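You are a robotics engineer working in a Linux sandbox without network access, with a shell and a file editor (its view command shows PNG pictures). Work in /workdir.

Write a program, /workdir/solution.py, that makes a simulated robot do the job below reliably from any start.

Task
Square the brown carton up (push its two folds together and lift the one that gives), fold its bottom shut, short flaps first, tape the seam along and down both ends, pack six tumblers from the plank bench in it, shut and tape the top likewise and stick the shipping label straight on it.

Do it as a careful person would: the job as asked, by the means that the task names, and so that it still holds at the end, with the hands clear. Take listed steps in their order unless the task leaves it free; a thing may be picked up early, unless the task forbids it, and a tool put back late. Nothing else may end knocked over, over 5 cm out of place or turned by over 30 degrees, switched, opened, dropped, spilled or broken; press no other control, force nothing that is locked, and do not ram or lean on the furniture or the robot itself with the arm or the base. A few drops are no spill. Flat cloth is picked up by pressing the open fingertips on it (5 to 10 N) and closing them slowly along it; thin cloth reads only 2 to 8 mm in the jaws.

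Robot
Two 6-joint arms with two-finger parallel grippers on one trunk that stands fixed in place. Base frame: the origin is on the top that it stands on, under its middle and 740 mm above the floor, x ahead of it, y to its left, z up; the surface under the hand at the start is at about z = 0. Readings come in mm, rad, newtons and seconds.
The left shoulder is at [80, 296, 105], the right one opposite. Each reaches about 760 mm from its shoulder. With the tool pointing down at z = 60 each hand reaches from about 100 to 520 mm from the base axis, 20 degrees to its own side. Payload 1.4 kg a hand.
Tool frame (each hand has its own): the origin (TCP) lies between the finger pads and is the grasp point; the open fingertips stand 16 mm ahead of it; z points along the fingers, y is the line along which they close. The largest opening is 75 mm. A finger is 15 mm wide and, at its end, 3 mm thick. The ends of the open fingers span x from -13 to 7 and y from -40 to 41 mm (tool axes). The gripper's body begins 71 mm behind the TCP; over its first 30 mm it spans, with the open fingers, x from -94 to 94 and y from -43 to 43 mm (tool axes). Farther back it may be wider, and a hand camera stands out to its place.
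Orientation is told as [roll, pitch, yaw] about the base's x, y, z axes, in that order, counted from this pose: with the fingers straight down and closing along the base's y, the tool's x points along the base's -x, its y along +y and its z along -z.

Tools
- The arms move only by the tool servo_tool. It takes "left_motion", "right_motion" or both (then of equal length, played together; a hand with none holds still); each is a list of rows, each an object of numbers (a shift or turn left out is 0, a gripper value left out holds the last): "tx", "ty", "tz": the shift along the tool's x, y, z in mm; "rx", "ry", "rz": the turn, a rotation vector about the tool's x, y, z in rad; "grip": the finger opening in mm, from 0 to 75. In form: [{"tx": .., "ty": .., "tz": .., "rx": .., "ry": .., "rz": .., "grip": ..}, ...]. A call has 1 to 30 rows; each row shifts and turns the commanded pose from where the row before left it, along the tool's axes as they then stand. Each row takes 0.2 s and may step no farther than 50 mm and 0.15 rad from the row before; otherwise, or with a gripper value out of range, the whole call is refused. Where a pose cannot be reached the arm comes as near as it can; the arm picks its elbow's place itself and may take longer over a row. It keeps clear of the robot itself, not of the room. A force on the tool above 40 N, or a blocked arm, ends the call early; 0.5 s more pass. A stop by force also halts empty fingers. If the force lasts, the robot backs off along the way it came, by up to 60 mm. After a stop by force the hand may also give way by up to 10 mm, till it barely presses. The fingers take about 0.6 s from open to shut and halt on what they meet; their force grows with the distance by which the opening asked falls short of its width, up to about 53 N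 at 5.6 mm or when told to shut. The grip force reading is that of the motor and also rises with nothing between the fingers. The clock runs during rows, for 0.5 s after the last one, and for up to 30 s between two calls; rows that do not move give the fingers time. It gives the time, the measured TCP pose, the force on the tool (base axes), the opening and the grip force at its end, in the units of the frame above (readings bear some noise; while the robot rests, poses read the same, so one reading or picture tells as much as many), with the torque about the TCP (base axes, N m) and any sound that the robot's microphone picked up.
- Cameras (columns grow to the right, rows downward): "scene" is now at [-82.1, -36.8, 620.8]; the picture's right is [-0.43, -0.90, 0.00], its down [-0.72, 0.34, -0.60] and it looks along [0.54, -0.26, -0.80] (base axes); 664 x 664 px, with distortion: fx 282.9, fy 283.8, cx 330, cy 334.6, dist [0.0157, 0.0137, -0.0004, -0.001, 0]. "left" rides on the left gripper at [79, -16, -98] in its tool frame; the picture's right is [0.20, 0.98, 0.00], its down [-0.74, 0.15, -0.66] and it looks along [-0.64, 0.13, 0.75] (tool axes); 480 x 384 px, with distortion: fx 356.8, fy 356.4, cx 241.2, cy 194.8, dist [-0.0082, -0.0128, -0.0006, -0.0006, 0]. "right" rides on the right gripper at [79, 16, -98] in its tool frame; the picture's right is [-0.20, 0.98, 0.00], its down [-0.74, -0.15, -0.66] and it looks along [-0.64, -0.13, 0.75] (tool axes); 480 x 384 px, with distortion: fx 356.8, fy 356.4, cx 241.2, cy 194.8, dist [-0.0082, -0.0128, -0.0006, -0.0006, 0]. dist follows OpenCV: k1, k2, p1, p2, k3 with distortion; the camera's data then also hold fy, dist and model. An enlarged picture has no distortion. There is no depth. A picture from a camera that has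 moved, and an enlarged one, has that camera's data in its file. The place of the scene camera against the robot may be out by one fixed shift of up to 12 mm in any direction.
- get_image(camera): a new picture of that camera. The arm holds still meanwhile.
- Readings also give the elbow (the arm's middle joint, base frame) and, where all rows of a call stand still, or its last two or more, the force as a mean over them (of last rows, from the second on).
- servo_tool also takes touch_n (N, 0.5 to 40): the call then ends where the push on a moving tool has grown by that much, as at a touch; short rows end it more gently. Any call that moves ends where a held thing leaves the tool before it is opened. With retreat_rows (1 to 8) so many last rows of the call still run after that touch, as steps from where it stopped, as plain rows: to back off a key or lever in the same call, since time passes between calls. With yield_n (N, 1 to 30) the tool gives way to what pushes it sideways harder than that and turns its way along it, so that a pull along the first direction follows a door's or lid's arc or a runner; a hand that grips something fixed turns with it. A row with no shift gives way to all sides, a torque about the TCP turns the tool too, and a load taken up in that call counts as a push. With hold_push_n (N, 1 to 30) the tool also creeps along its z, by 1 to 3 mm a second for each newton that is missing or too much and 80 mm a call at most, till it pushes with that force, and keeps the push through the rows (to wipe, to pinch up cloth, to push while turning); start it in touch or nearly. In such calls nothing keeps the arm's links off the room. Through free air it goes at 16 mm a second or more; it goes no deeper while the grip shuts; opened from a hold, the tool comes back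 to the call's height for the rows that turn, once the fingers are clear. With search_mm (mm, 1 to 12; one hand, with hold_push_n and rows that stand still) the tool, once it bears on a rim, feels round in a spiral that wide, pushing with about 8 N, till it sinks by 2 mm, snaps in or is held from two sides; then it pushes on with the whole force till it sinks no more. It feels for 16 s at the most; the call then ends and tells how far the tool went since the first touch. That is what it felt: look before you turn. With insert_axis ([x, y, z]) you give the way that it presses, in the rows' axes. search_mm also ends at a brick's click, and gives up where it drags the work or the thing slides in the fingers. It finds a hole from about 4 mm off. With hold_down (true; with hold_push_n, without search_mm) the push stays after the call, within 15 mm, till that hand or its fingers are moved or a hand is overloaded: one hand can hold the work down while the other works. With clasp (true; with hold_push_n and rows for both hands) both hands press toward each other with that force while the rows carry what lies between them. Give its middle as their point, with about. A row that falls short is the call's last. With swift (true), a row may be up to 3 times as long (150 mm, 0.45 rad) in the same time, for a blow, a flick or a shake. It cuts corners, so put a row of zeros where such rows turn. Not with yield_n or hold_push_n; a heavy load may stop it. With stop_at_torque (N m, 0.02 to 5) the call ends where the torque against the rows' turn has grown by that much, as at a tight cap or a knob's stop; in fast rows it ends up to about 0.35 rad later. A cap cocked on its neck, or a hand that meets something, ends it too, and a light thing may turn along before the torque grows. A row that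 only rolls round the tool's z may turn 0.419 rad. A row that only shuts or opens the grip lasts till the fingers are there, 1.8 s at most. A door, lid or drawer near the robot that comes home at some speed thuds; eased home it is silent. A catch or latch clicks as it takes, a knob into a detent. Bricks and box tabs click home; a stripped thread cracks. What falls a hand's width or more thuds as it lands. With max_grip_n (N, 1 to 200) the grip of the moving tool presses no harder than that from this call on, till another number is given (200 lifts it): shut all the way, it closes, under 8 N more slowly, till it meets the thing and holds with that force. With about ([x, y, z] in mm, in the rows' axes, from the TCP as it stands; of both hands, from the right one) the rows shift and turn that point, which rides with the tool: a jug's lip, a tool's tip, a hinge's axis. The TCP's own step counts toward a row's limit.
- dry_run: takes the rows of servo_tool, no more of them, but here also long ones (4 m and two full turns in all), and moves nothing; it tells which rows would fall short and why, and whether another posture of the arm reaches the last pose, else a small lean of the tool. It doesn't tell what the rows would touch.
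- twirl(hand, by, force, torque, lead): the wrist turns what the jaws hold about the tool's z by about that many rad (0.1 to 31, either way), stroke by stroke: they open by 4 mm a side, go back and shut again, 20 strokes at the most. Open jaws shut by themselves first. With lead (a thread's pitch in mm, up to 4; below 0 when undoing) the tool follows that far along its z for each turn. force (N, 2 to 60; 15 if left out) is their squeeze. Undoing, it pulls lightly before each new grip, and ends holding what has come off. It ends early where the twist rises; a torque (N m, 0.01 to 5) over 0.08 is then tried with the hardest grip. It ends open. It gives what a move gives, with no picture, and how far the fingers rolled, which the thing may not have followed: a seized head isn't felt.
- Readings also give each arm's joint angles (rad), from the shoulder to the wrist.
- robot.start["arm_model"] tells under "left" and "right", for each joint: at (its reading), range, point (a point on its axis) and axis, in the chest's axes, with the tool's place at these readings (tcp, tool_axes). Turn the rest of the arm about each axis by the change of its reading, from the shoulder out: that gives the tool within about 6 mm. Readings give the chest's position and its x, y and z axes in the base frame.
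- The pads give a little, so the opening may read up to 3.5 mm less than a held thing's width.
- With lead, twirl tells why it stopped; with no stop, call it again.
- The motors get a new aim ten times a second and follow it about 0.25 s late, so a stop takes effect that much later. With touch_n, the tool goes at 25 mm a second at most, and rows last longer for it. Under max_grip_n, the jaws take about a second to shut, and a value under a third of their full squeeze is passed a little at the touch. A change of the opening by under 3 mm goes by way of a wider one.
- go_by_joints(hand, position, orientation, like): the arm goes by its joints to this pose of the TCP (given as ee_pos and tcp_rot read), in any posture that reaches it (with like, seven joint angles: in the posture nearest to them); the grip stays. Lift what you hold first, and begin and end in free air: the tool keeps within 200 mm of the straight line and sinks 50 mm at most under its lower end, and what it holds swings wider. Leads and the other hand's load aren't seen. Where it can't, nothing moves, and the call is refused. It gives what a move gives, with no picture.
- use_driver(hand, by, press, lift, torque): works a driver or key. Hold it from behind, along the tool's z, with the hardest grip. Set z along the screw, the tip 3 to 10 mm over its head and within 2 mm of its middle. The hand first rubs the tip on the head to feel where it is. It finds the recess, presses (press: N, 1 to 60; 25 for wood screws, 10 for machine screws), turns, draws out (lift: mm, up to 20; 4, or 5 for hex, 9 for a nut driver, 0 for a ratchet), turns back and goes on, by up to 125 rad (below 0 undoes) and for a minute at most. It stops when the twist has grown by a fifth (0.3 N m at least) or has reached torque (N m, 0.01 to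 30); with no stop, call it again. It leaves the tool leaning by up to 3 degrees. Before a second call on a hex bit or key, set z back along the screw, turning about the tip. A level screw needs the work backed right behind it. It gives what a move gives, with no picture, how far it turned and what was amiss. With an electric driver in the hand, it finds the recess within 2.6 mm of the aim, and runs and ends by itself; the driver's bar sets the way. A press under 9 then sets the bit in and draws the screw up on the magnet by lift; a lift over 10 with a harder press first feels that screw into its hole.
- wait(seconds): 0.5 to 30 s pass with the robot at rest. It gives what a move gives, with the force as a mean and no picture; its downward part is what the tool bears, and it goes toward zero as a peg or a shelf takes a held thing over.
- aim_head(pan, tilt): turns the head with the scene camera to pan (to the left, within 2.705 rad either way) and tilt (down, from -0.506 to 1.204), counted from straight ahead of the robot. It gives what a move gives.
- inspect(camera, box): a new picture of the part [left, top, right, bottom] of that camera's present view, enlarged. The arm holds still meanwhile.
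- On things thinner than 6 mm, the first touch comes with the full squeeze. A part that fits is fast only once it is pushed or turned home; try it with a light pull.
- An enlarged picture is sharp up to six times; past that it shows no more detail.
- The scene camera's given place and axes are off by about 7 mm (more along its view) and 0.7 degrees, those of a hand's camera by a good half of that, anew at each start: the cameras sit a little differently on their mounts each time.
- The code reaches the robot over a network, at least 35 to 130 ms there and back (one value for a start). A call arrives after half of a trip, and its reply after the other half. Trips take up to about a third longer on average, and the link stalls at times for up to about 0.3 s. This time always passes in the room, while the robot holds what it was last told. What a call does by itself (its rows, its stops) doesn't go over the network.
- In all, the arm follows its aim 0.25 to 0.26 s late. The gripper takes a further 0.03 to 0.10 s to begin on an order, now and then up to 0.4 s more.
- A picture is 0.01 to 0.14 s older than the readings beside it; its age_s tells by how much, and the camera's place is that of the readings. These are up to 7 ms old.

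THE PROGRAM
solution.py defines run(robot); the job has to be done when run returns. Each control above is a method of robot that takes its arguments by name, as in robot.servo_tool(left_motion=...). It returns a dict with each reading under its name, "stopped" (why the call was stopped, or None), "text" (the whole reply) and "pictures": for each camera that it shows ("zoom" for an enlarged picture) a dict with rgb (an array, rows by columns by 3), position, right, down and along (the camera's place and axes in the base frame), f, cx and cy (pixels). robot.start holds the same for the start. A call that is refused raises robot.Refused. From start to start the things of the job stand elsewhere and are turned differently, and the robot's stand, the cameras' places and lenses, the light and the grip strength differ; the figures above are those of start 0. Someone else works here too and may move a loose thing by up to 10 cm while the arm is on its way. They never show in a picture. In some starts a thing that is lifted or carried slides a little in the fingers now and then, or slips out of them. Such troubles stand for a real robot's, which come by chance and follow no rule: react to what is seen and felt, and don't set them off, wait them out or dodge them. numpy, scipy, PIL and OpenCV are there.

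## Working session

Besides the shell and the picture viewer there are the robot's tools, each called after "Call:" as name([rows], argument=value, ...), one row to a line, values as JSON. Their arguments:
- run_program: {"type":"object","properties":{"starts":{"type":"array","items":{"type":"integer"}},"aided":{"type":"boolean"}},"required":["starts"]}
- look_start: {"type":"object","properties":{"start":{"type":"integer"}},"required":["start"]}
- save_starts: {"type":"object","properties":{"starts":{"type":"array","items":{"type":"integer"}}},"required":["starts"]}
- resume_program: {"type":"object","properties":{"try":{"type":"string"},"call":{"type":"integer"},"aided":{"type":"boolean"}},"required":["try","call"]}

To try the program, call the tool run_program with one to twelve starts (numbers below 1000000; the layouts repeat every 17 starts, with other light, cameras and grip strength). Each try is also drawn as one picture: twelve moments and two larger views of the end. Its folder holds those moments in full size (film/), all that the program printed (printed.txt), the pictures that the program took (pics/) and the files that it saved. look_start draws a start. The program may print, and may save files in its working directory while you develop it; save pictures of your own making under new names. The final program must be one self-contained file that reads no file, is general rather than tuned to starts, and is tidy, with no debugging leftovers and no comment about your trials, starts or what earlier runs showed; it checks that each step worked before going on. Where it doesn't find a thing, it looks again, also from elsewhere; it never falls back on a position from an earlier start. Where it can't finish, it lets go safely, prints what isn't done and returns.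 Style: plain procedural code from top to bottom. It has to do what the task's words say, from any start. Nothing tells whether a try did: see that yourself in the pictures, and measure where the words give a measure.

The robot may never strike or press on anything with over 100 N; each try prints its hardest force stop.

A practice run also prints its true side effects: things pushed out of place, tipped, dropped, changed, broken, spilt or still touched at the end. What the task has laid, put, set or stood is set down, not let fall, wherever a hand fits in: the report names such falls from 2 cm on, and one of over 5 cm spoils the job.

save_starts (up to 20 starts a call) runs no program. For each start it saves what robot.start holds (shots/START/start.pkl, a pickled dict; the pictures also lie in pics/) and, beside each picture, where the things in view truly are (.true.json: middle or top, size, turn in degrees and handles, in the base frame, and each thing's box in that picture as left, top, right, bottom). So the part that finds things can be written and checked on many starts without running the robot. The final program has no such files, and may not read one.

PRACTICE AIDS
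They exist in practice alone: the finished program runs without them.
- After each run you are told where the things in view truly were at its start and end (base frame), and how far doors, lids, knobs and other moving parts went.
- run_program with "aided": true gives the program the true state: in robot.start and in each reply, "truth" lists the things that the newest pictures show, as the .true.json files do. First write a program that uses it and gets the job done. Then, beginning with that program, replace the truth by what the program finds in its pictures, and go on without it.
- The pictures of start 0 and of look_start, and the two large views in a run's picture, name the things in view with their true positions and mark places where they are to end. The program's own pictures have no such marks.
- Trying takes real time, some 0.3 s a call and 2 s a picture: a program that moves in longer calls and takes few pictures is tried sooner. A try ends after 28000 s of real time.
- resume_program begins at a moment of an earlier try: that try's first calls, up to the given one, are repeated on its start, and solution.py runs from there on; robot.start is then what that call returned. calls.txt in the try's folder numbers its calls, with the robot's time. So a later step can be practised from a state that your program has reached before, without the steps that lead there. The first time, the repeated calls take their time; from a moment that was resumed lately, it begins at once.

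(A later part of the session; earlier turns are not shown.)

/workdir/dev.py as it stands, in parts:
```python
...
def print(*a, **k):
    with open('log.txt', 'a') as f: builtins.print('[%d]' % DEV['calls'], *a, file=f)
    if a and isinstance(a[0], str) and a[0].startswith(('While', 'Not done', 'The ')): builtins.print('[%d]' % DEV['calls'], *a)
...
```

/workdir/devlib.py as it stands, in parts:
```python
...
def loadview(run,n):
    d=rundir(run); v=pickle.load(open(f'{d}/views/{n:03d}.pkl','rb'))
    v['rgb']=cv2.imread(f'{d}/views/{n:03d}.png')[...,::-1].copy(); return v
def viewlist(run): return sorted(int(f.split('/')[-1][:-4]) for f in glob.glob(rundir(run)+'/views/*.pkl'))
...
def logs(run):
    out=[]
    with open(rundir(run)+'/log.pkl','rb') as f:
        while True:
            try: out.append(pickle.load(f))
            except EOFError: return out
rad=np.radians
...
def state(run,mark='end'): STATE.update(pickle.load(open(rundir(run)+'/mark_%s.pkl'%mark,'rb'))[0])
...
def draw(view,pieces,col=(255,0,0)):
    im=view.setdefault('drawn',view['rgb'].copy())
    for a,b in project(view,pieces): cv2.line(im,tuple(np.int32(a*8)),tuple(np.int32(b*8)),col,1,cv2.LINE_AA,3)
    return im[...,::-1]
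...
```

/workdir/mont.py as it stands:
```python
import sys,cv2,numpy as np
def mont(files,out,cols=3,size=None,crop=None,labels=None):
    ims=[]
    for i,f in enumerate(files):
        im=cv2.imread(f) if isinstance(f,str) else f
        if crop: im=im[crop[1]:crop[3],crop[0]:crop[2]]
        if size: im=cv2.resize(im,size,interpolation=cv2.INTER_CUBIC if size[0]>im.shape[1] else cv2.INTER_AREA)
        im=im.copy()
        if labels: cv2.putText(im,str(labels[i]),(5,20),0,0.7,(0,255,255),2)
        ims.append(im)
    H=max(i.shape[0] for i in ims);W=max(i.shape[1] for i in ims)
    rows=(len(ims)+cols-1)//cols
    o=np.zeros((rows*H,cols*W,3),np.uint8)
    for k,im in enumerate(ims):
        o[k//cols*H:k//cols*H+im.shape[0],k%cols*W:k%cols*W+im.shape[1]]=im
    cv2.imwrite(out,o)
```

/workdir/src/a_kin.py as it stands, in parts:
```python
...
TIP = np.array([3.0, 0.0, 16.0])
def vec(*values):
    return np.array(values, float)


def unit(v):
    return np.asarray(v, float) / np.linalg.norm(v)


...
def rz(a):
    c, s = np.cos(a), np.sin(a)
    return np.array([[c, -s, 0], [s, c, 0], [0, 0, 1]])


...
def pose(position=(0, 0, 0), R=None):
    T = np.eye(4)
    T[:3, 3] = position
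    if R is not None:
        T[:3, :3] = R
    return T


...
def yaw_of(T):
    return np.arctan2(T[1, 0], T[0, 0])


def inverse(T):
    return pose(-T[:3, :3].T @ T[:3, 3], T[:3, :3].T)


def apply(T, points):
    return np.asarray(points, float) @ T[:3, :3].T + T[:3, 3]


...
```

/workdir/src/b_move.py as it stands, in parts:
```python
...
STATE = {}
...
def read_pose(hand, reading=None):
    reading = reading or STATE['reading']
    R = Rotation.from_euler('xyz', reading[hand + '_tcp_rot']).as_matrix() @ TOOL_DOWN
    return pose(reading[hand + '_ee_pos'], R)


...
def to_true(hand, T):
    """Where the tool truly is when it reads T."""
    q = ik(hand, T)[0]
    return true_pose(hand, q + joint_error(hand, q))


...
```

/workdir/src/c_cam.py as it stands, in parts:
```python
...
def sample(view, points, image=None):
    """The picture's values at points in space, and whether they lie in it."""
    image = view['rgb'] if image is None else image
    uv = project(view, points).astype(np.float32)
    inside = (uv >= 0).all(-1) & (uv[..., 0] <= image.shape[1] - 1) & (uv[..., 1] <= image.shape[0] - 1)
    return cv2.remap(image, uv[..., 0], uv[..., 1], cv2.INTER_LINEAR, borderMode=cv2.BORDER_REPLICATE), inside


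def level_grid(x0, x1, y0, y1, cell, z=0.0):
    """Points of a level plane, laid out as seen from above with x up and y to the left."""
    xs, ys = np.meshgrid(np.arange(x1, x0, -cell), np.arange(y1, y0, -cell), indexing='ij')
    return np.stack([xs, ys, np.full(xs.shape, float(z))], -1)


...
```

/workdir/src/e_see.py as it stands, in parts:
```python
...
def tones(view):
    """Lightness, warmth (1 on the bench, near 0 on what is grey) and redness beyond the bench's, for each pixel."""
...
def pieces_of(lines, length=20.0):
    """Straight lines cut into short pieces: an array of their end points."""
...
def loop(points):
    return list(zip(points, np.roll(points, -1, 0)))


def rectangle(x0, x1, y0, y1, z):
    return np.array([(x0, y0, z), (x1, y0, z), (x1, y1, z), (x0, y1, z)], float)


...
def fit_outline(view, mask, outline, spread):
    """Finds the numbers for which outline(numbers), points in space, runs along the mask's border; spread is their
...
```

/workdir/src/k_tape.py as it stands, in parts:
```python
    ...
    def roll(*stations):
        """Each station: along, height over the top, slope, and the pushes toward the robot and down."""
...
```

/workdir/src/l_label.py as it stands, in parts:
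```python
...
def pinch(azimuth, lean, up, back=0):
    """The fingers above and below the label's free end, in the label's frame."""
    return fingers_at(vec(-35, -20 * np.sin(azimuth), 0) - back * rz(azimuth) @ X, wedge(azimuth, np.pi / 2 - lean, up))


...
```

View /workdir/v/a.png

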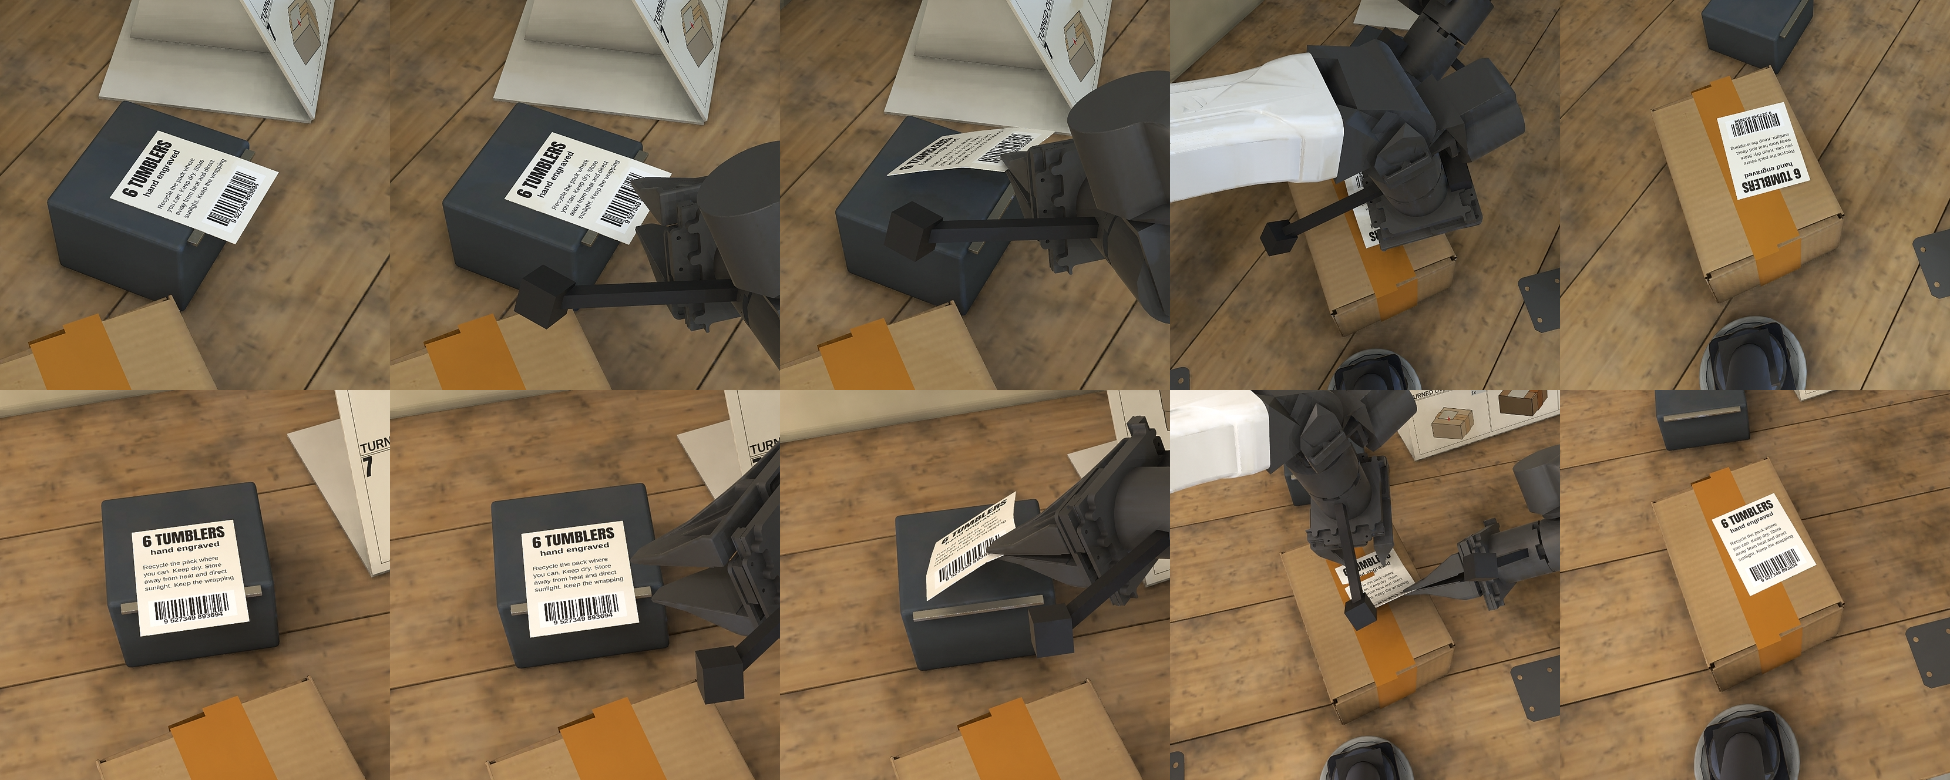

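```bash
cd /workdir; sed -n 300,381p src/e_see.py; grep -n "def wedge" -A8 src/*.py; grep -n "def fingers_at" -A6 src/*.py; grep -n "def tones" -A14 src/*.py; cat src/c_cam.py | sed -n 1,110p
```

```text
def fit_outline(view, mask, outline, spread):
    """Finds the numbers for which outline(numbers), points in space, runs along the mask's border; spread is their
    usual size. Gives them and the share of the points that fit."""
    mask = mask.astype(np.uint8)
    depth = cv2.distanceTransform(mask, cv2.DIST_L2, 5) - cv2.distanceTransform(1 - mask, cv2.DIST_L2, 5)

    def misfit(x):
        points = outline(x * spread)
        uv = project(view, points)
        values = map_coordinates(depth, uv.T[::-1], order=1, mode='nearest')
        values = values * np.linalg.norm(points - view['T'][:3, 3], axis=1) / view['K'][0, 0]
        return np.r_[np.where(((uv > 0) & (uv < mask.shape[::-1])).all(1), values, 2.5), x]

    x = np.zeros(len(spread))
    for scale in (10, 3, 1):
        x = least_squares(misfit, x, loss='cauchy', f_scale=scale, diff_step=None, max_nfev=30).x
    return x * spread, np.mean(np.abs(misfit(x)[:-len(x)]) < 2)


def gun_outline(view, gun):
    """The rim of the red hub and the handle's sides and end, as the camera sees them."""
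    sight = apply(inverse(gun), view['T'][:3, 3])
    normal = unit(np.cross(X, sight))
    side = np.sign(normal) * [0, 5, 10] + 6 * normal
    return apply(gun, np.vstack([ring_of(38, ROLL + 25 * np.sign(sight[2]) * Z)]
                                + [u * X + s * side for u in range(-52, 45, 8) for s in (1, -1)]
                                + [(-64, w, 13 * np.sign(sight[0] + 64)) for w in (-5, 0, 5)]))


def fit_gun(view, gun):
    """The pose of the gun where it lies, counted from the middle of its handle, and how well it fits."""
    def moved(x):
        return gun @ pose(ROLL + (*x[:2], 0), rz(x[2])) @ pose(-ROLL)

    x, share = fit_outline(view, red_parts(view), lambda x: gun_outline(view, moved(x)), vec(30, 30, 0.3))
    return moved(x), share


def find_leaflet(view):
    """The leaflet shows as a leaning white board with three rows of three drawings. Gives a score and the pose of its
    lower edge, x to its back."""
    light = cv2.GaussianBlur(tones(view)[..., 0], (0, 0), 1.0)
    cells = np.array(list(itertools.product((50, 137, 225), (-139, -4, 132))))
    around = np.array([(0, 0), (15, 0), (-15, 0), (0, 15), (0, -15), (0, 58), (0, -58), (-30, 50), (30, -50)])
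    points = (cells[:, None] + around).reshape(-1, 2) @ np.array([LEAFLET_UP, Y])
    best = (-1, pose((650, -150, 0), rz(0.25)))
    for span, step, yaws in ((500, 12, np.arange(-1.2, 1.2, 0.1)), (24, 3, np.arange(-0.16, 0.17, 0.02))):
        start = best[1]
        places = start[:3, 3] + level_grid(-span, span, -span, span, step).reshape(-1, 1, 3)
        for yaw in yaw_of(start) + yaws:
            values, inside = (a.reshape(-1, 9, 9) for a in sample(view, places + points @ rz(yaw).T, light))
            scores = (np.clip(values[..., 5:].min(2) - values[..., :5].mean(2), -0.3, 0.4) * inside.all(2)).mean(1)
            best = max(best, (scores.max(), pose(places[scores.argmax(), 0], rz(yaw))), key=lambda option: option[0])
    face = pieces_of(loop([v * LEAFLET_UP + u * Y for v, u in ((2, 210), (2, -210), (306, -210), (306, 210))]), 40)
    return best[0], fit_edges(view, lambda T: apply(T, face), best[1], 12, 0, False)[0]


def find_wall(view):
    """The foot of the wall behind the bench: the line with wood before it and none beyond. Its x points into the wall."""
    wood = (np.abs(tones(view)[..., 1] - 1) < 0.2).astype(np.float32)
    best = (-1, None)
    for yaw in np.radians(np.arange(-20, 75, 1.5)):
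        grid = level_grid(300, 1000, -250, 450, 5)
        values, inside = sample(view, grid @ rz(yaw).T, wood)
        share = (values * inside).sum(1) / (inside.sum(1) + 10)
        step = np.convolve(share, np.r_[np.ones(4), -np.ones(4)] / 4, 'valid')
        best = max(best, (step.max(), pose(rz(yaw) @ X * grid[step.argmax() + 4, 0, 0], rz(yaw))), key=lambda option: option[0])
    return best


def free_wood(view):
    """For each place on the bench, how far it is to the bench's edge or to anything that isn't wood or card."""
    grid, _, warmth, _, inside = seen_from_above(view, WHOLE_BENCH, 5.0, 0)
    wood = cv2.medianBlur((inside & (np.abs(warmth - 1) < 0.3)).astype(np.uint8), 3)
    return grid, 5 * cv2.distanceTransform(wood, cv2.DIST_L2, 5)


def tape_shares(view, points):
    """1 where the picture shows the orange of the tape at these points, else 0."""
    values, inside = sample(view, points, tones(view))
    return (inside & (values[..., 1] > 1.35)).astype(float)
src/i_turn.py:25:def wedge(azimuth, tilt, up):
src/i_turn.py-26-    """Tilted fingers, one above the other."""
src/i_turn.py-27-    return tool_axes(leaning(azimuth, tilt)[:, 2], up * Z)
src/i_turn.py-28-
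src/i_turn.py-29-
src/i_turn.py-30-def square_carton():
src/i_turn.py-31-    """The left fingertips stop one fold. A right fingertip pushes the other toward it, lifts it and swings it well past
src/i_turn.py-32-    upright, since the card springs back. The fold gives only if it is pushed at the crease between its two layers."""
src/i_turn.py-33-    sheet, point = STATE['carton'] @ place(0, 0, 90), vec(2, -37.5, 16)
src/a_kin.py:98:def fingers_at(tip, R, point=TIP):
src/a_kin.py-99-    return pose(np.asarray(tip, float) - R @ point, R)
src/a_kin.py-100-
src/a_kin.py-101-
src/a_kin.py-102-def on_wall(spot, inward, twist, lean):
src/a_kin.py-103-    """Both fingertips on an upright wall, their line twisted from level and the hand leaning over it."""
src/a_kin.py-104-    closing = turn_matrix(twist) @ np.cross(Z, inward)
src/e_see.py:9:def tones(view):
src/e_see.py-10-    """Lightness, warmth (1 on the bench, near 0 on what is grey) and redness beyond the bench's, for each pixel."""
src/e_see.py-11-    if 'tones' not in view:
src/e_see.py-12-        r, g, b = np.log(cv2.GaussianBlur(view['rgb'].astype(np.float32), (0, 0), 0.7) + 10).transpose(2, 0, 1)
src/e_see.py-13-        warmth, redness = STATE['bench hue'][view['name']]
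src/e_see.py-14-        view['tones'] = np.dstack([(r + g + b) / 3, 1 + (r - b - warmth) / 0.58, r - g - redness]).astype(np.float32)
src/e_see.py-15-    return view['tones']
src/e_see.py-16-
src/e_see.py-17-
src/e_see.py-18-def bench_hue(views):
src/e_see.py-19-    """The bench's own tint in one camera."""
src/e_see.py-20-    grid = level_grid(60, 400, -250, 250, 8)
src/e_see.py-21-    r, g, b = np.log(np.vstack([values[inside] for values, inside in (sample(view, grid) for view in views)]) + 10.0).T
src/e_see.py-22-    wood = r - b > np.quantile(r - b, 0.3)
src/e_see.py-23-    return float(np.median((r - b)[wood])), float(np.median((r - g)[wood]))


# ---------------------------------------------------------------- cameras

def camera_from(picture):
    """A picture with its camera's pose as told by the robot."""
    return {'rgb': picture['rgb'], 'dist': np.array(picture.get('dist', np.zeros(5)), float),
            'K': np.array([[picture['f'], 0, picture['cx']], [0, picture.get('fy', picture['f']), picture['cy']], [0, 0, 1]]),
            'T': pose(picture['position'], Rotation.from_matrix(
                np.column_stack([picture['right'], picture['down'], picture['along']])).as_matrix())}


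def look(name, box=None):
    """A new picture (enlarged if a box is given) with the calibrated pose of its camera."""
    if box is None:
        reading = STATE['robot'].get_image(camera=name)
    else:
        reading = STATE['robot'].inspect(camera=name, box=[float(b) for b in box])
    view = camera_from(reading['pictures'][name if box is None else 'zoom']) | {'name': name}
    if name == 'scene':
        view['T'] = view['T'] @ STATE['scene_fix']
    else:
        view['in_tool'] = inverse(read_pose(name)) @ view['T'] @ STATE['mount'][name]
        view['T'] = where(name) @ view['in_tool']
    STATE['truth'] = reading.get('truth')  # DEV
    DEV_VIEW(name, view)  # DEV
    return view


def project(view, points):
    c = apply(inverse(view['T']), points)
    x, y = c[..., 0] / np.maximum(c[..., 2], 1e-3), c[..., 1] / np.maximum(c[..., 2], 1e-3)
    k1, k2, p1, p2, k3 = view['dist']
    if view['dist'].any():
        x, y = np.clip(x, -3, 3), np.clip(y, -3, 3)
        r2 = np.minimum(x * x + y * y, 3.5)
        g = 1 + r2 * (k1 + r2 * (k2 + r2 * k3))
        x, y = x * g + 2 * p1 * x * y + p2 * (r2 + 2 * x * x), y * g + p1 * (r2 + 2 * y * y) + 2 * p2 * x * y
    K = view['K']
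    return np.stack([K[0, 0] * x + K[0, 2], K[1, 1] * y + K[1, 2]], -1)


def camera_rays(view, pixels):
    flat = cv2.undistortPoints(np.asarray(pixels, float).reshape(-1, 1, 2), view['K'], view['dist']).reshape(-1, 2)
    return np.column_stack([flat, np.ones(len(flat))])


def hit_level(T, rays, z=0.0):
    d = rays @ T[:3, :3].T
    return T[:3, 3] + d * ((z - T[2, 3]) / np.minimum(d[:, 2], -1e-6))[:, None]


def on_level(view, pixels, z=0.0):
    return hit_level(view['T'], camera_rays(view, pixels), z)


def sample(view, points, image=None):
    """The picture's values at points in space, and whether they lie in it."""
    image = view['rgb'] if image is None else image
    uv = project(view, points).astype(np.float32)
    inside = (uv >= 0).all(-1) & (uv[..., 0] <= image.shape[1] - 1) & (uv[..., 1] <= image.shape[0] - 1)
    return cv2.remap(image, uv[..., 0], uv[..., 1], cv2.INTER_LINEAR, borderMode=cv2.BORDER_REPLICATE), inside


def level_grid(x0, x1, y0, y1, cell, z=0.0):
    """Points of a level plane, laid out as seen from above with x up and y to the left."""
    xs, ys = np.meshgrid(np.arange(x1, x0, -cell), np.arange(y1, y0, -cell), indexing='ij')
    return np.stack([xs, ys, np.full(xs.shape, float(z))], -1)


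def look_at(points, margin=12, least=110):
    """An enlarged scene picture that holds these points."""
    whole = STATE['overview']
    uv = project(whole, points).reshape(-1, 2)
    size = whole['rgb'].shape[0]
    side = min(size, max(least, np.ptp(uv, axis=0).max() + 2 * margin))
    corner = np.clip((uv.min(0) + uv.max(0) - side) / 2, 0, size - side)
    return look('scene', [*corner, *(corner + side)])


def bench_features(view, grid):
    """Features of the bench's grain: their places on the bench and their descriptors."""
    image, inside = sample(view, grid)
    grey = np.log(cv2.cvtColor(image, cv2.COLOR_RGB2GRAY).astype(np.float32) + 10)
    grey = cv2.GaussianBlur(grey, (0, 0), 1.2) - cv2.GaussianBlur(grey, (0, 0), 15)
    soft = cv2.GaussianBlur(image, (0, 0), 3).astype(np.float32)
    brown = soft[..., 0] > 1.3 * soft[..., 2] + 5
    mask = cv2.erode((inside & brown).astype(np.uint8), np.ones((13, 13), np.uint8))
    keys, descriptors = cv2.SIFT_create(contrastThreshold=0.02).detectAndCompute(
        np.clip(128 + 500 * grey, 0, 255).astype(np.uint8), mask)
    if descriptors is None:
        return np.zeros((0, 3)), np.zeros((0, 128), np.float32)
    at = np.array([k.pt for k in keys])
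    return grid[0, 0] + at[:, 1:] * (grid[1, 0] - grid[0, 0]) + at[:, :1] * (grid[0, 1] - grid[0, 0]), descriptors


def match_features(a, b, within):
    """Pairs of bench points from two feature sets that agree on one plane."""
    if min(len(a[0]), len(b[0])) < 10:
        return None
    near = np.zeros((len(a[0]), len(b[0])), np.uint8)
    for i, place in enumerate(a[0]):
        near[i] = np.abs(b[0][:, :2] - place[:2]).max(1) < within
    pairs = np.array([(m[0].queryIdx, m[0].trainIdx) for m in cv2.BFMatcher().knnMatch(a[1], b[1], 2, near)
                      if m and m[0].distance < (0.75 * m[1].distance if len(m) == 2 else 260)])
    if len(pairs) < 20:
        return None
    pa, pb = a[0][pairs[:, 0]], b[0][pairs[:, 1]]
    good = cv2.findHomography(pa[:, :2], pb[:, :2], cv2.RANSAC, 2.0)[1].ravel() > 0
    return (pa[good], pb[good]) if good.sum() >= 20 else None
```

```bash
cd /workdir; cat > t.py <<'EOF'
from devlib import *
import re
RIM=pieces_of(loop(rectangle(-50,50,-38,38,0)),6).mean(1)
def held_outline(x,azimuth,up):
    grip=pinch(azimuth,0,up)
    P=apply(inverse(grip)@pose((x[0]-35,x[1],0),rz(x[2]))@pose(35*X),RIM)
    u,w=(P[:,0]-TIP[0])/100,(P[:,2]-TIP[2])/100
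    terms=np.column_stack([u,w,u*u,u*w,w*w])
    sag=terms@x[3:8]
    r=np.hypot(u,w)*100
    P[:,[0,2]]=TIP[[0,2]]+(P[:,[0,2]]-TIP[[0,2]])*(1-0.6*(sag/r)**2)[:,None]
    P[:,1]+=sag
    return P
ims=[]
for d in sorted(glob.glob('runs/099_*')+glob.glob('runs/096_*')):
    t=open(d+'/log.txt').read()
    m=re.findall(r'\[(\d+)\] label plan .* (left|right) (\S+) (\S+)',t); f=re.findall(r'\] label \[(.*?)\] (\S+) \[',t)
    if not m: continue
    n,hand,az,up=m[-1]; az=rad(float(az)); up=int(up); r=d[5:]
    vs=[c for c in viewlist(r) if c>int(n)]
    v=next(v for v in (loadview(r,c) for c in vs) if v['gaps'][hand]<5)
    state(r); T=v['hands'][hand]
    tn=tones(v); F=T@inverse(pinch(az,0,up))
    vals=sample(v,apply(F,level_grid(-30,30,-25,25,1)),tn)[0]
    mask=((tn[...,1]<0.65)&(tn[...,0]>np.quantile(vals[...,0],0.8)-0.5)).astype(np.uint8)
    k=int(8*v['K'][0,0]/np.linalg.norm(F[:3,3]-v['T'][:3,3]))|1
    mask=cv2.morphologyEx(mask,cv2.MORPH_CLOSE,np.ones((k,k)))
    x,share=fit_outline(v,mask,lambda x:apply(T,held_outline(x,az,up)),vec(6,6,0.15,4,4,15,15,15))
    fin=(float(f[-1][1])+90)%180-90
    print(r,hand,round(np.degrees(az)),'final %.1f'%fin,'fit %.1f'%np.degrees(x[2]),x.round(),round(share,2),'facing',round(F[:3,2]@unit(v['T'][:3,3]-F[:3,3]),2),f[-1][0])
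    P=apply(T,held_outline(x,az,up)); im=draw(v,np.stack([P,np.roll(P,1,0)],1))
    ims.append(cv2.resize(im,(330,330)))
ims+=[0*ims[0]]*(18-len(ims))
cv2.imwrite('v/a.png',np.vstack([np.hstack(ims[k:k+6]) for k in (0,6,12)]))
EOF
python3 t.py
```

```text
096_start36 right 50 final 1.5 fit 0.8 [ -0.   1.   0.  -1.  -1. -13.  -6. -23.] 0.8 facing 0.43  -1.87 -24.57
096_start39 right -50 final -0.1 fit 0.4 [  3.  -2.   0.  -4.  -1. -10. -12.  -7.] 0.93 facing 0.28 -4.33 26.36
096_start47 right -50 final -1.6 fit -2.2 [  5.  -4.  -0.  -1.   0.   0. -24.  -1.] 0.77 facing 0.28 -6.19 25.52
096_start48 right -50 final -0.7 fit -2.0 [  5.  -2.  -0.  -1.  -1.  -0. -27.  -0.] 0.82 facing 0.29 -4.15 27.83
096_start49 right -50 final -0.9 fit 0.0 [  3.  -4.   0.  -1.  -1.  -5. -21.  -2.] 0.92 facing 0.29 -5.88 26.46
096_start61 right 50 final 3.8 fit -0.0 [-0. -0. -0.  0. -0. -0.  0.  0.] 0.35 facing 0.55  -0.05 -23.08
099_start43 left -50 final -1.2 fit -1.5 [ -2.   0.  -0.   0.  -3. -14. -15.  -7.] 0.9 facing 0.47  -0.17 -26.54
099_start50 right -50 final -0.6 fit -0.2 [  6.  -7.  -0.  -0.   2.  -7. -20.  -6.] 0.92 facing 0.28  -5.7  -24.59
099_start51 right -50 final -6.3 fit -0.0 [ 0. -0. -0. -0.  0. -0. -0.  0.] 0.28 facing 0.35   1.68 -24.24
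099_start53 right 50 final 3.7 fit 0.7 [  1.   0.   0.  -7.  -6. -15.   2. -17.] 0.9 facing 0.44   0.4  -24.44
099_start54 left -75 final -1.8 fit 2.2 [  0.   0.   0.  -1.   0.  17.  -3. -10.] 0.43 facing 0.25   2.17 -26.44
099_start55 right -50 final -0.2 fit 0.4 [  5.  -3.   0.  -3.  -1.  -9. -15.  -8.] 0.88 facing 0.27  -5.07 -25.98
099_start57 right 25 final 2.3 fit 3.7 [ 2. -2.  0. -2.  0.  2. 15. 14.] 0.9 facing 0.5  -6.42 -24.05
099_start58 right -50 final -0.5 fit -0.0 [ 0. -0. -0.  0.  0.  0. -0. -0.] 0.13 facing 0.23 -4.18 24.76
099_start60 left -50 final -0.7 fit -0.4 [ -1.   1.  -0.  -0.   0. -11. -18.  -8.] 0.85 facing 0.48  -3.45 -26.36
099_start63 right -50 final -1.1 fit -1.9 [ -1.  -4.  -0.  -0.  -1.  -0. -34.   2.] 0.83 facing 0.29  -6.11 -22.94
099_start78 right 50 final 2.9 fit 2.4 [-0. -1.  0. -1. -1.  4. -3.  4.] 0.43 facing 0.56  -4.29 -23.49
```

View /workdir/v/a.png

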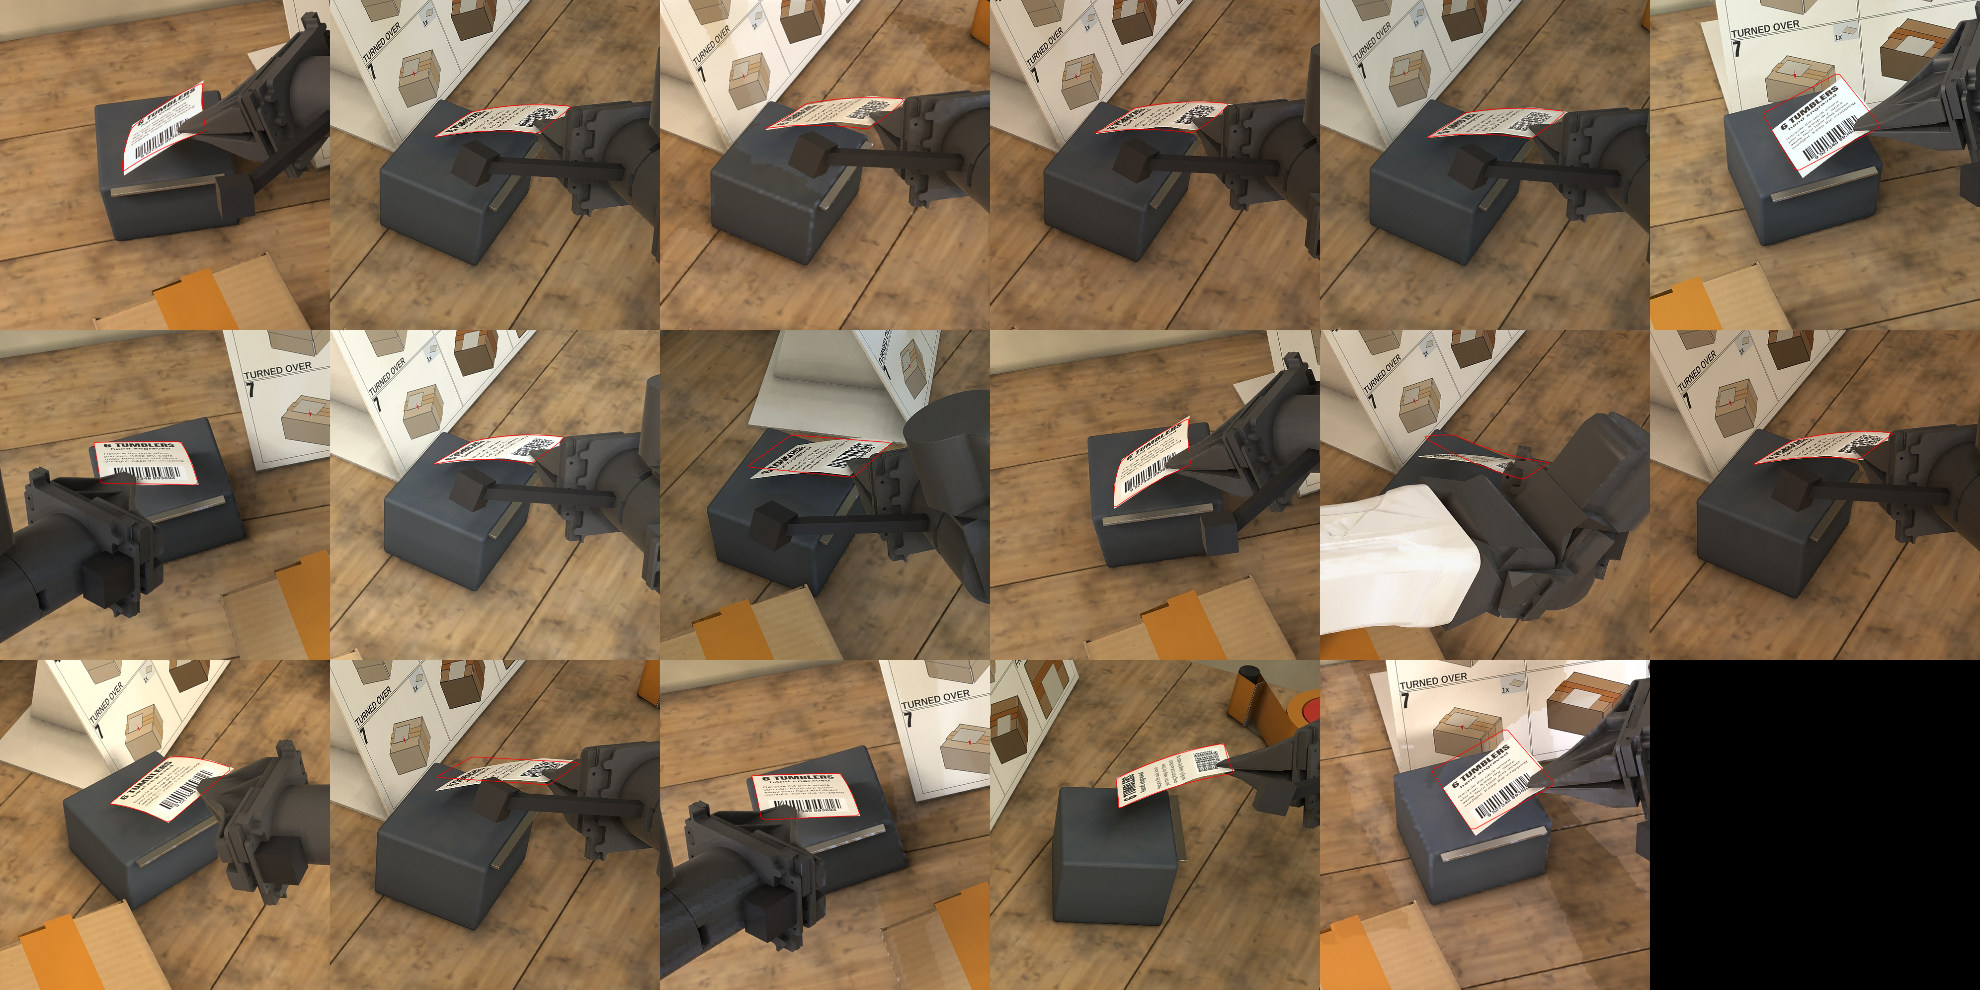

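```bash
cd /workdir; cat > t3.py <<'EOF'
from devlib import *
import re
for d in sorted(glob.glob('runs/099_*')+glob.glob('runs/096_*')+glob.glob('runs/09[0-5]_*')):
    if not os.path.exists(d+'/log.txt'): continue
    t=open(d+'/log.txt').read()
    m=re.findall(r'\[(\d+)\] label plan .* (left|right) (\S+) (\S+)',t); f=re.findall(r'\] label \[(.*?)\] (\S+) \[',t)
    if not m or not f: continue
    n,hand,az,up=m[-1]; az=rad(float(az)); up=int(up); r=d[5:]
    state(r); spot=STATE['carton']@STATE['label spot']
    fin=(float(f[-1][1])+90)%180-90
    out=[]
    for c,cmd,rd in logs(r):
        if c>int(n) and rd[hand+'_finger_gap']<5:
            F=inverse(spot)@to_true(hand,read_pose(hand,rd))@inverse(pinch(az,0,up))
            tip=apply(F,-35*X)
            if abs(tip[1])<20 and 55<tip[2]<90: out.append('%d: y%.1f r%.1f p%.2f dy%.1f'%(tip[2],np.degrees(np.arctan2(-F[0,1],F[1,1])),np.degrees(F[2,1]),np.arcsin(-F[2,0]),tip[1]))
    print(r,hand[0],round(np.degrees(az)),up,round(np.degrees(yaw_of(STATE['label spot']))),'final %.1f'%fin,' | '.join(out[-3:]))
EOF
python3 t3.py; sed -n 1,253p src/b_move.py
```

```text
092_start1 l -25 1 0 final -1.2 78: y-0.5 r0.5 p1.15 dy-2.1 | 66: y-0.5 r0.6 p1.15 dy-2.3
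092_start12 r -50 1 180 final -0.3 73: y-0.0 r0.5 p1.00 dy-1.1 | 63: y0.1 r0.5 p1.01 dy-0.1 | 60: y-0.0 r0.5 p1.01 dy-0.5
092_start4 r -50 1 180 final -0.0 74: y-0.0 r0.2 p1.01 dy-0.0 | 73: y0.1 r0.2 p1.01 dy-0.2 | 61: y0.4 r0.1 p1.00 dy-0.9
092_start7 r -50 1 180 final -1.6 71: y-0.7 r0.0 p1.00 dy-0.2 | 61: y-0.5 r0.1 p1.00 dy-0.4 | 58: y-0.6 r0.2 p0.99 dy-0.4
093_start22 r -50 1 180 final -1.9 73: y-0.5 r0.3 p1.00 dy-0.7 | 62: y-0.3 r0.2 p1.00 dy-0.4 | 61: y-0.3 r0.3 p1.00 dy-0.2
095_start40 r 25 -1 0 final 1.9 85: y0.7 r-0.1 p1.00 dy-0.1 | 73: y0.7 r-0.1 p1.00 dy0.0 | 60: y0.7 r-0.3 p1.00 dy0.4
095_start42 r -50 1 180 final -1.0 84: y0.8 r0.2 p1.00 dy0.5 | 72: y0.6 r0.1 p1.00 dy0.2 | 62: y0.7 r0.2 p1.00 dy1.2
095_start45 r -50 1 180 final -1.1 73: y-0.5 r0.0 p1.01 dy1.2 | 63: y-0.4 r0.1 p1.01 dy1.0 | 61: y-0.3 r-0.0 p1.01 dy0.1
096_start36 r 50 1 0 final 1.5 85: y0.2 r-0.1 p1.00 dy-0.7 | 74: y0.2 r-0.1 p1.00 dy-0.4 | 62: y0.3 r0.0 p1.00 dy0.4
096_start39 r -50 1 180 final -0.1 71: y-0.3 r0.3 p1.00 dy0.9 | 61: y-0.3 r0.4 p1.01 dy0.9 | 59: y-0.0 r0.3 p1.01 dy0.7
096_start47 r -50 1 180 final -1.6 73: y-0.4 r0.7 p1.00 dy0.1 | 62: y-0.2 r0.7 p1.01 dy-0.2 | 61: y-0.3 r0.6 p1.00 dy-0.6
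096_start48 r -50 1 180 final -0.7 73: y-1.0 r0.2 p1.00 dy-0.5 | 62: y-0.7 r0.2 p1.00 dy-0.2 | 60: y-0.7 r0.2 p1.00 dy0.3
096_start49 r -50 1 180 final -0.9 77: y-0.2 r0.1 p1.01 dy-0.7 | 71: y-0.3 r0.2 p1.01 dy-0.2 | 59: y-0.3 r0.4 p1.01 dy0.3
096_start61 r 50 1 0 final 3.8 89: y2.1 r-0.2 p1.15 dy0.6 | 77: y2.0 r-0.2 p1.15 dy-0.0 | 65: y2.1 r-0.1 p1.15 dy-0.3
099_start43 l -50 1 0 final -1.2 77: y-0.3 r0.3 p1.15 dy-0.8 | 65: y-0.4 r0.4 p1.15 dy-0.4 | 65: y-0.4 r0.2 p1.15 dy-0.5
099_start50 r -50 1 180 final -0.6 89: y0.0 r0.7 p1.15 dy-0.9 | 77: y0.1 r0.7 p1.15 dy-0.2 | 66: y0.2 r0.7 p1.15 dy-0.2
099_start51 r -50 1 180 final -6.3 80: y0.2 r-0.1 p1.15 dy-1.1 | 78: y0.1 r-0.1 p1.15 dy-0.2 | 67: y0.1 r-0.1 p1.15 dy-1.0
099_start53 r 50 1 0 final 3.7 70: y1.0 r-0.3 p1.00 dy0.3 | 63: y1.0 r-0.2 p1.00 dy-0.3 | 61: y0.8 r-0.2 p1.00 dy-0.9
099_start54 l -75 1 0 final -1.8 68: y-0.5 r0.5 p1.00 dy-0.8 | 63: y-0.5 r0.3 p1.00 dy-0.5 | 60: y-0.5 r0.3 p0.99 dy-0.6
099_start55 r -50 1 -180 final -0.2 77: y-0.8 r0.6 p1.15 dy-0.0 | 67: y-0.6 r0.5 p1.15 dy-0.9 | 65: y-0.6 r0.5 p1.15 dy-0.2
099_start57 r 25 -1 0 final 2.3 84: y0.5 r-0.4 p1.00 dy0.6 | 73: y0.6 r-0.4 p1.00 dy1.1 | 62: y0.6 r-0.4 p1.00 dy0.3
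099_start58 r -50 1 180 final -0.5 74: y-0.0 r0.4 p1.00 dy-0.0 | 63: y-0.1 r0.5 p1.01 dy0.7 | 60: y-0.0 r0.5 p1.01 dy-0.5
099_start60 l -50 1 0 final -0.7 78: y-0.5 r0.3 p1.15 dy-1.2 | 67: y-0.7 r0.2 p1.15 dy-1.5 | 64: y-0.7 r0.4 p1.15 dy-0.8
099_start63 r -50 1 180 final -1.1 89: y-0.7 r0.1 p1.15 dy-0.6 | 77: y-0.7 r0.1 p1.15 dy-1.4 | 66: y-0.5 r-0.0 p1.15 dy-1.4
099_start78 r 50 1 0 final 2.9 85: y0.7 r-0.1 p1.00 dy-0.5 | 72: y0.8 r-0.0 p1.00 dy0.5 | 60: y1.0 r0.0 p1.00 dy0.4


# ---------------------------------------------------------------- moving

STATE = {}
STIFFNESS = vec(80, 80, 80, 10.5, 10.5, 10.5)


class Trouble(Exception):
    """A step of the job could not be done."""


def begin(robot):
    STATE.update(robot=robot, reading=robot.start, scene_fix=np.eye(4),
                 sag=np.zeros(6), load={h: (0, None) for h in SIDE},
                 offset={h: np.zeros(6) for h in SIDE}, shift={h: np.zeros(3) for h in SIDE},
                 mount={h: np.eye(4) for h in SIDE}, solids={}, astray=set(), tumblers={}, fallen={}, holding={}, packed=[], held={h: np.zeros((0, 3)) for h in SIDE})
    STATE['command'] = {h: read_pose(h) for h in SIDE}


def read_joints(hand, reading=None):
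    return np.delete((reading or STATE['reading'])[hand + '_joint angles'], 2)


def read_pose(hand, reading=None):
    reading = reading or STATE['reading']
    R = Rotation.from_euler('xyz', reading[hand + '_tcp_rot']).as_matrix() @ TOOL_DOWN
    return pose(reading[hand + '_ee_pos'], R)


def joint_error(hand, q):
    return STATE['offset'][hand] + STATE['sag'] * gravity_load(hand, q)


def to_true(hand, T):
    """Where the tool truly is when it reads T."""
    q = ik(hand, T)[0]
    return true_pose(hand, q + joint_error(hand, q))


def true_pose(hand, q):
    return shifted(fk(hand, q), STATE['shift'][hand])


def true_joints(hand, T):
    return ik(hand, shifted(T, -STATE['shift'][hand]))[0]


def motor_joints(hand, T):
    q = true_joints(hand, T)
    return q - joint_error(hand, q - joint_error(hand, q)) + load_lead(hand, q)


def load_lead(hand, q):
    """How far the motors' aims must lead for the joints to bear what the hand carries."""
    weight, centre = STATE['load'][hand]
    return 1e-3 * weight * jacobian(hand, q, centre)[2] / STIFFNESS if weight else np.zeros(6)


def where(hand):
    return to_true(hand, read_pose(hand))


def aim(hand):
    told = ik(hand, STATE['command'][hand])[0]
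    q = told + joint_error(hand, told)
    for _ in range(3):
        read = told - load_lead(hand, q)
        q = read + joint_error(hand, read)
    return true_pose(hand, q)


def jacobian(hand, q, point):
    """How a point of the tool shifts (mm) and how the tool turns for each joint."""
    T = fk(hand, q)
    others = [fk(hand, q + 1e-4 * step) for step in np.eye(6)]
    return np.array([np.r_[apply(U, point) - apply(T, point), turn_vector(U[:3, :3] @ T[:3, :3].T)]
                     for U in others]).T / 1e-4


def joint_range(hand):
    offset = STATE['offset'][hand]
    return Q_LOW + np.maximum(offset, 0) + 0.01, Q_HIGH + np.minimum(offset, 0) - 0.01


def pushing(hand, T, push, point=TIP):
    """The pose to ask for so that the soft arm, held at T, pushes with that force (N) at a point of the tool."""
    q = true_joints(hand, T)
    q = q + 1e-3 * jacobian(hand, q, point)[:3].T @ np.asarray(push, float) / STIFFNESS
    allowed = np.clip(q, *joint_range(hand))
    return true_pose(hand, allowed if np.abs(allowed - q).max() < 0.1 else q)


def tip_in(frame, hand, point=TIP):
    return apply(inverse(frame) @ where(hand), point)


def gap(hand):
    return STATE['reading'][hand + '_finger_gap']


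def reach_margin(hand, T):
    q, margin = ik(hand, shifted(T, -STATE['shift'][hand]))
    q = q - STATE['offset'][hand]
    return min(margin, (q - Q_LOW).min(), (Q_HIGH - q).min())


def within_reach(hand, T):
    """The pose itself, or else the nearest one that the joints allow, rather tilted than shifted."""
    def miss(q):
        U = true_pose(hand, q)
        return np.r_[U[:3, 3] - T[:3, 3], 30 * turn_vector(U[:3, :3] @ T[:3, :3].T)]

    if reach_margin(hand, T) >= 0.005:
        return T
    low, high = joint_range(hand)
    low[2] += FOREARM_BEND + 0.05
    nearest = true_pose(hand, least_squares(miss, np.clip(true_joints(hand, T), low + 1e-3, high - 1e-3), bounds=(low, high)).x)
    if max(np.divide(apart(nearest, T), (10, 0.25))) > 1:
        raise Trouble('the %s hand cannot reach where it should go' % hand)
    return nearest


def apart(A, B):
    """Distance (mm) and angle (rad) between two poses."""
    cosine = (np.trace(A[:3, :3].T @ B[:3, :3]) - 1) / 2
    return np.linalg.norm(A[:3, 3] - B[:3, 3]), np.arccos(np.clip(cosine, -1, 1))


def between(A, B, share):
    turn = turn_vector(A[:3, :3].T @ B[:3, :3])
    return pose(A[:3, 3] + share * (B[:3, 3] - A[:3, 3]), A[:3, :3] @ turn_matrix(share * turn))


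def play(paths, grips=None, **options):
    """Runs the hands through equally long lists of true poses, a row each. Tells whether it ended at a touch."""
    count = len(next(iter(paths.values())))
    for first in range(0, count, 30):
        motions = {}
        for hand, path in paths.items():
            rows = []
            for T in path[first:first + 30]:
                goal = fk(hand, motor_joints(hand, T))
                step = inverse(STATE['command'][hand]) @ goal
                row = dict(zip(('tx', 'ty', 'tz', 'rx', 'ry', 'rz'),
                               map(float, [*step[:3, 3], *turn_vector(step[:3, :3])])))
                if grips and hand in grips:
                    row['grip'] = float(grips[hand])
                rows.append(row)
                STATE['command'][hand] = goal
            motions[hand + '_motion'] = rows
        reading = STATE['reading'] = STATE['robot'].servo_tool(**motions, **options)
        if 'out of reach' in reading['text'] or reading['stopped']:
            print('   STOP', [l[:150] for l in reading['text'].split('\n') if ('stopped' in l and 'as was asked' not in l) or 'out of reach' in l])  # DEV
            STATE['astray'] |= set(paths)
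        if reading['stopped']:
            for hand in paths:
                STATE['command'][hand] = read_pose(hand)
            if 'touch_n' in options:
                return True
            raise Trouble('a move ended early: %s' % reading['stopped'])
    return False


def realign(hand):
    """After a move that ended early, gives the arm its aim anew as a whole pose. Needs free air."""
    if hand in STATE['astray']:
        T = STATE['command'][hand]
        angles = Rotation.from_matrix(T[:3, :3] @ TOOL_DOWN).as_euler('xyz')
        try:
            STATE['reading'] = STATE['robot'].go_by_joints(
                hand=hand, position=T[:3, 3].tolist(), orientation=angles.tolist(),
                like=np.insert(ik(hand, T)[0], 2, 0).tolist())
            STATE['astray'].discard(hand)
        except STATE['robot'].Refused as refusal:
            print('the %s arm keeps its aim: %s' % (hand, refusal))


def move(step=30.0, turn=0.11, grips=None, options=None, unbroken=False, **goals):
    """Straight lines through true poses; lists for two hands are passed point by point together. An unbroken move takes
    longer steps where it wouldn't fit into one call."""
    goals = {h: g if isinstance(g, list) else [g] for h, g in goals.items()}
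    legs = max(map(len, goals.values()))
    goals = {h: [aim(h)] + g + g[-1:] * (legs - len(g)) for h, g in goals.items()}
    spans = np.array([[apart(A, B) for A, B in zip(g, g[1:])] for g in goals.values()]).max(0)
    if unbroken:
        step = max(step, spans[:, 0].sum() / (29 - legs))
    counts = np.maximum(1, np.ceil((spans / [step, turn]).max(1) - 1e-6)).astype(int)
    paths = {h: [within_reach(h, between(A, B, (i + 1) / count)) for A, B, count in zip(g, g[1:], counts) for i in range(count)]
             for h, g in goals.items()}
    return play(paths, grips, **(options or {}))


def steer(hand, T, push=(0, 0, 0), lead=(0, 0, 0), within=5.0, rounds=2, axes=(1, 1, 1), step=10.0):
    """Brings the fingertips to a pose against what resists, aiming beyond it by what they fall short along the axes.
    Gives that lead, to be kept for the next stretch."""
    for _ in range(rounds):
        move(step=step, **{hand: shifted(pushing(hand, T, push), lead)})
        short = (apply(T, TIP) - apply(where(hand), TIP)) * axes
        if np.linalg.norm(short) < within:
            break
        lead = np.clip(lead + short, -25, 25)
    return lead


def feel_down(hand, T, point=TIP):
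    """Sets a point of the hand lightly on what it is meant to touch at T, and gives the height there."""
    move(step=5, **{hand: [shifted(T, 10 * Z), pushing(hand, shifted(T, -6 * Z), -3.5 * Z, point)]})
    return apply(where(hand), point)[2]


def pause(seconds):
    STATE['reading'] = STATE['robot'].wait(seconds=seconds)


def bear_down(hand, T, push):
    """Presses on what lies under the fingertips at T."""
    steer(hand, T, -push * Z, rounds=3, within=3, axes=(1, 1, 0))


def lean_on(hand, push, point=TIP):
    """Pushes from where the hand stands; less hard where the soft arm trails its aim so far that it counts as blocked."""
    T, resting = where(hand), read_pose(hand)
    for share in (1, 0.8, 0.6):
        try:
            return move(step=10, **{hand: pushing(hand, T, share * push, point)})
        except Trouble:
            if 'blocked' not in str(STATE['reading']['stopped']):
                raise
            STATE['command'][hand] = resting
    raise Trouble('the %s arm is blocked' % hand)


def joint_path(hand, waypoints, step=42.0):
    path = []
    for qa, qb in zip(waypoints, waypoints[1:]):
        probes = [true_pose(hand, qa + (qb - qa) * k / 8) for k in range(9)]
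        spans = np.array([apart(A, B) for A, B in zip(probes, probes[1:])])
        count = max(1, int(np.ceil(8 * (spans / [step, step / 320]).max())))
        path += [true_pose(hand, qa + (qb - qa) * (k + 1) / count) for k in range(count)]
    return path


def swing(grips=None, **goals):
    """Moves by the joints to true joint angles."""
    paths = {h: joint_path(h, [true_joints(h, aim(h)), np.asarray(q, float)]) for h, q in goals.items()}
    count = max(map(len, paths.values()))
    return play({h: p + p[-1:] * (count - len(p)) for h, p in paths.items()}, grips)


def set_grip(hand, opening, **options):
    play({hand: [aim(hand)]}, {hand: opening}, **options)
    return gap(hand)
```

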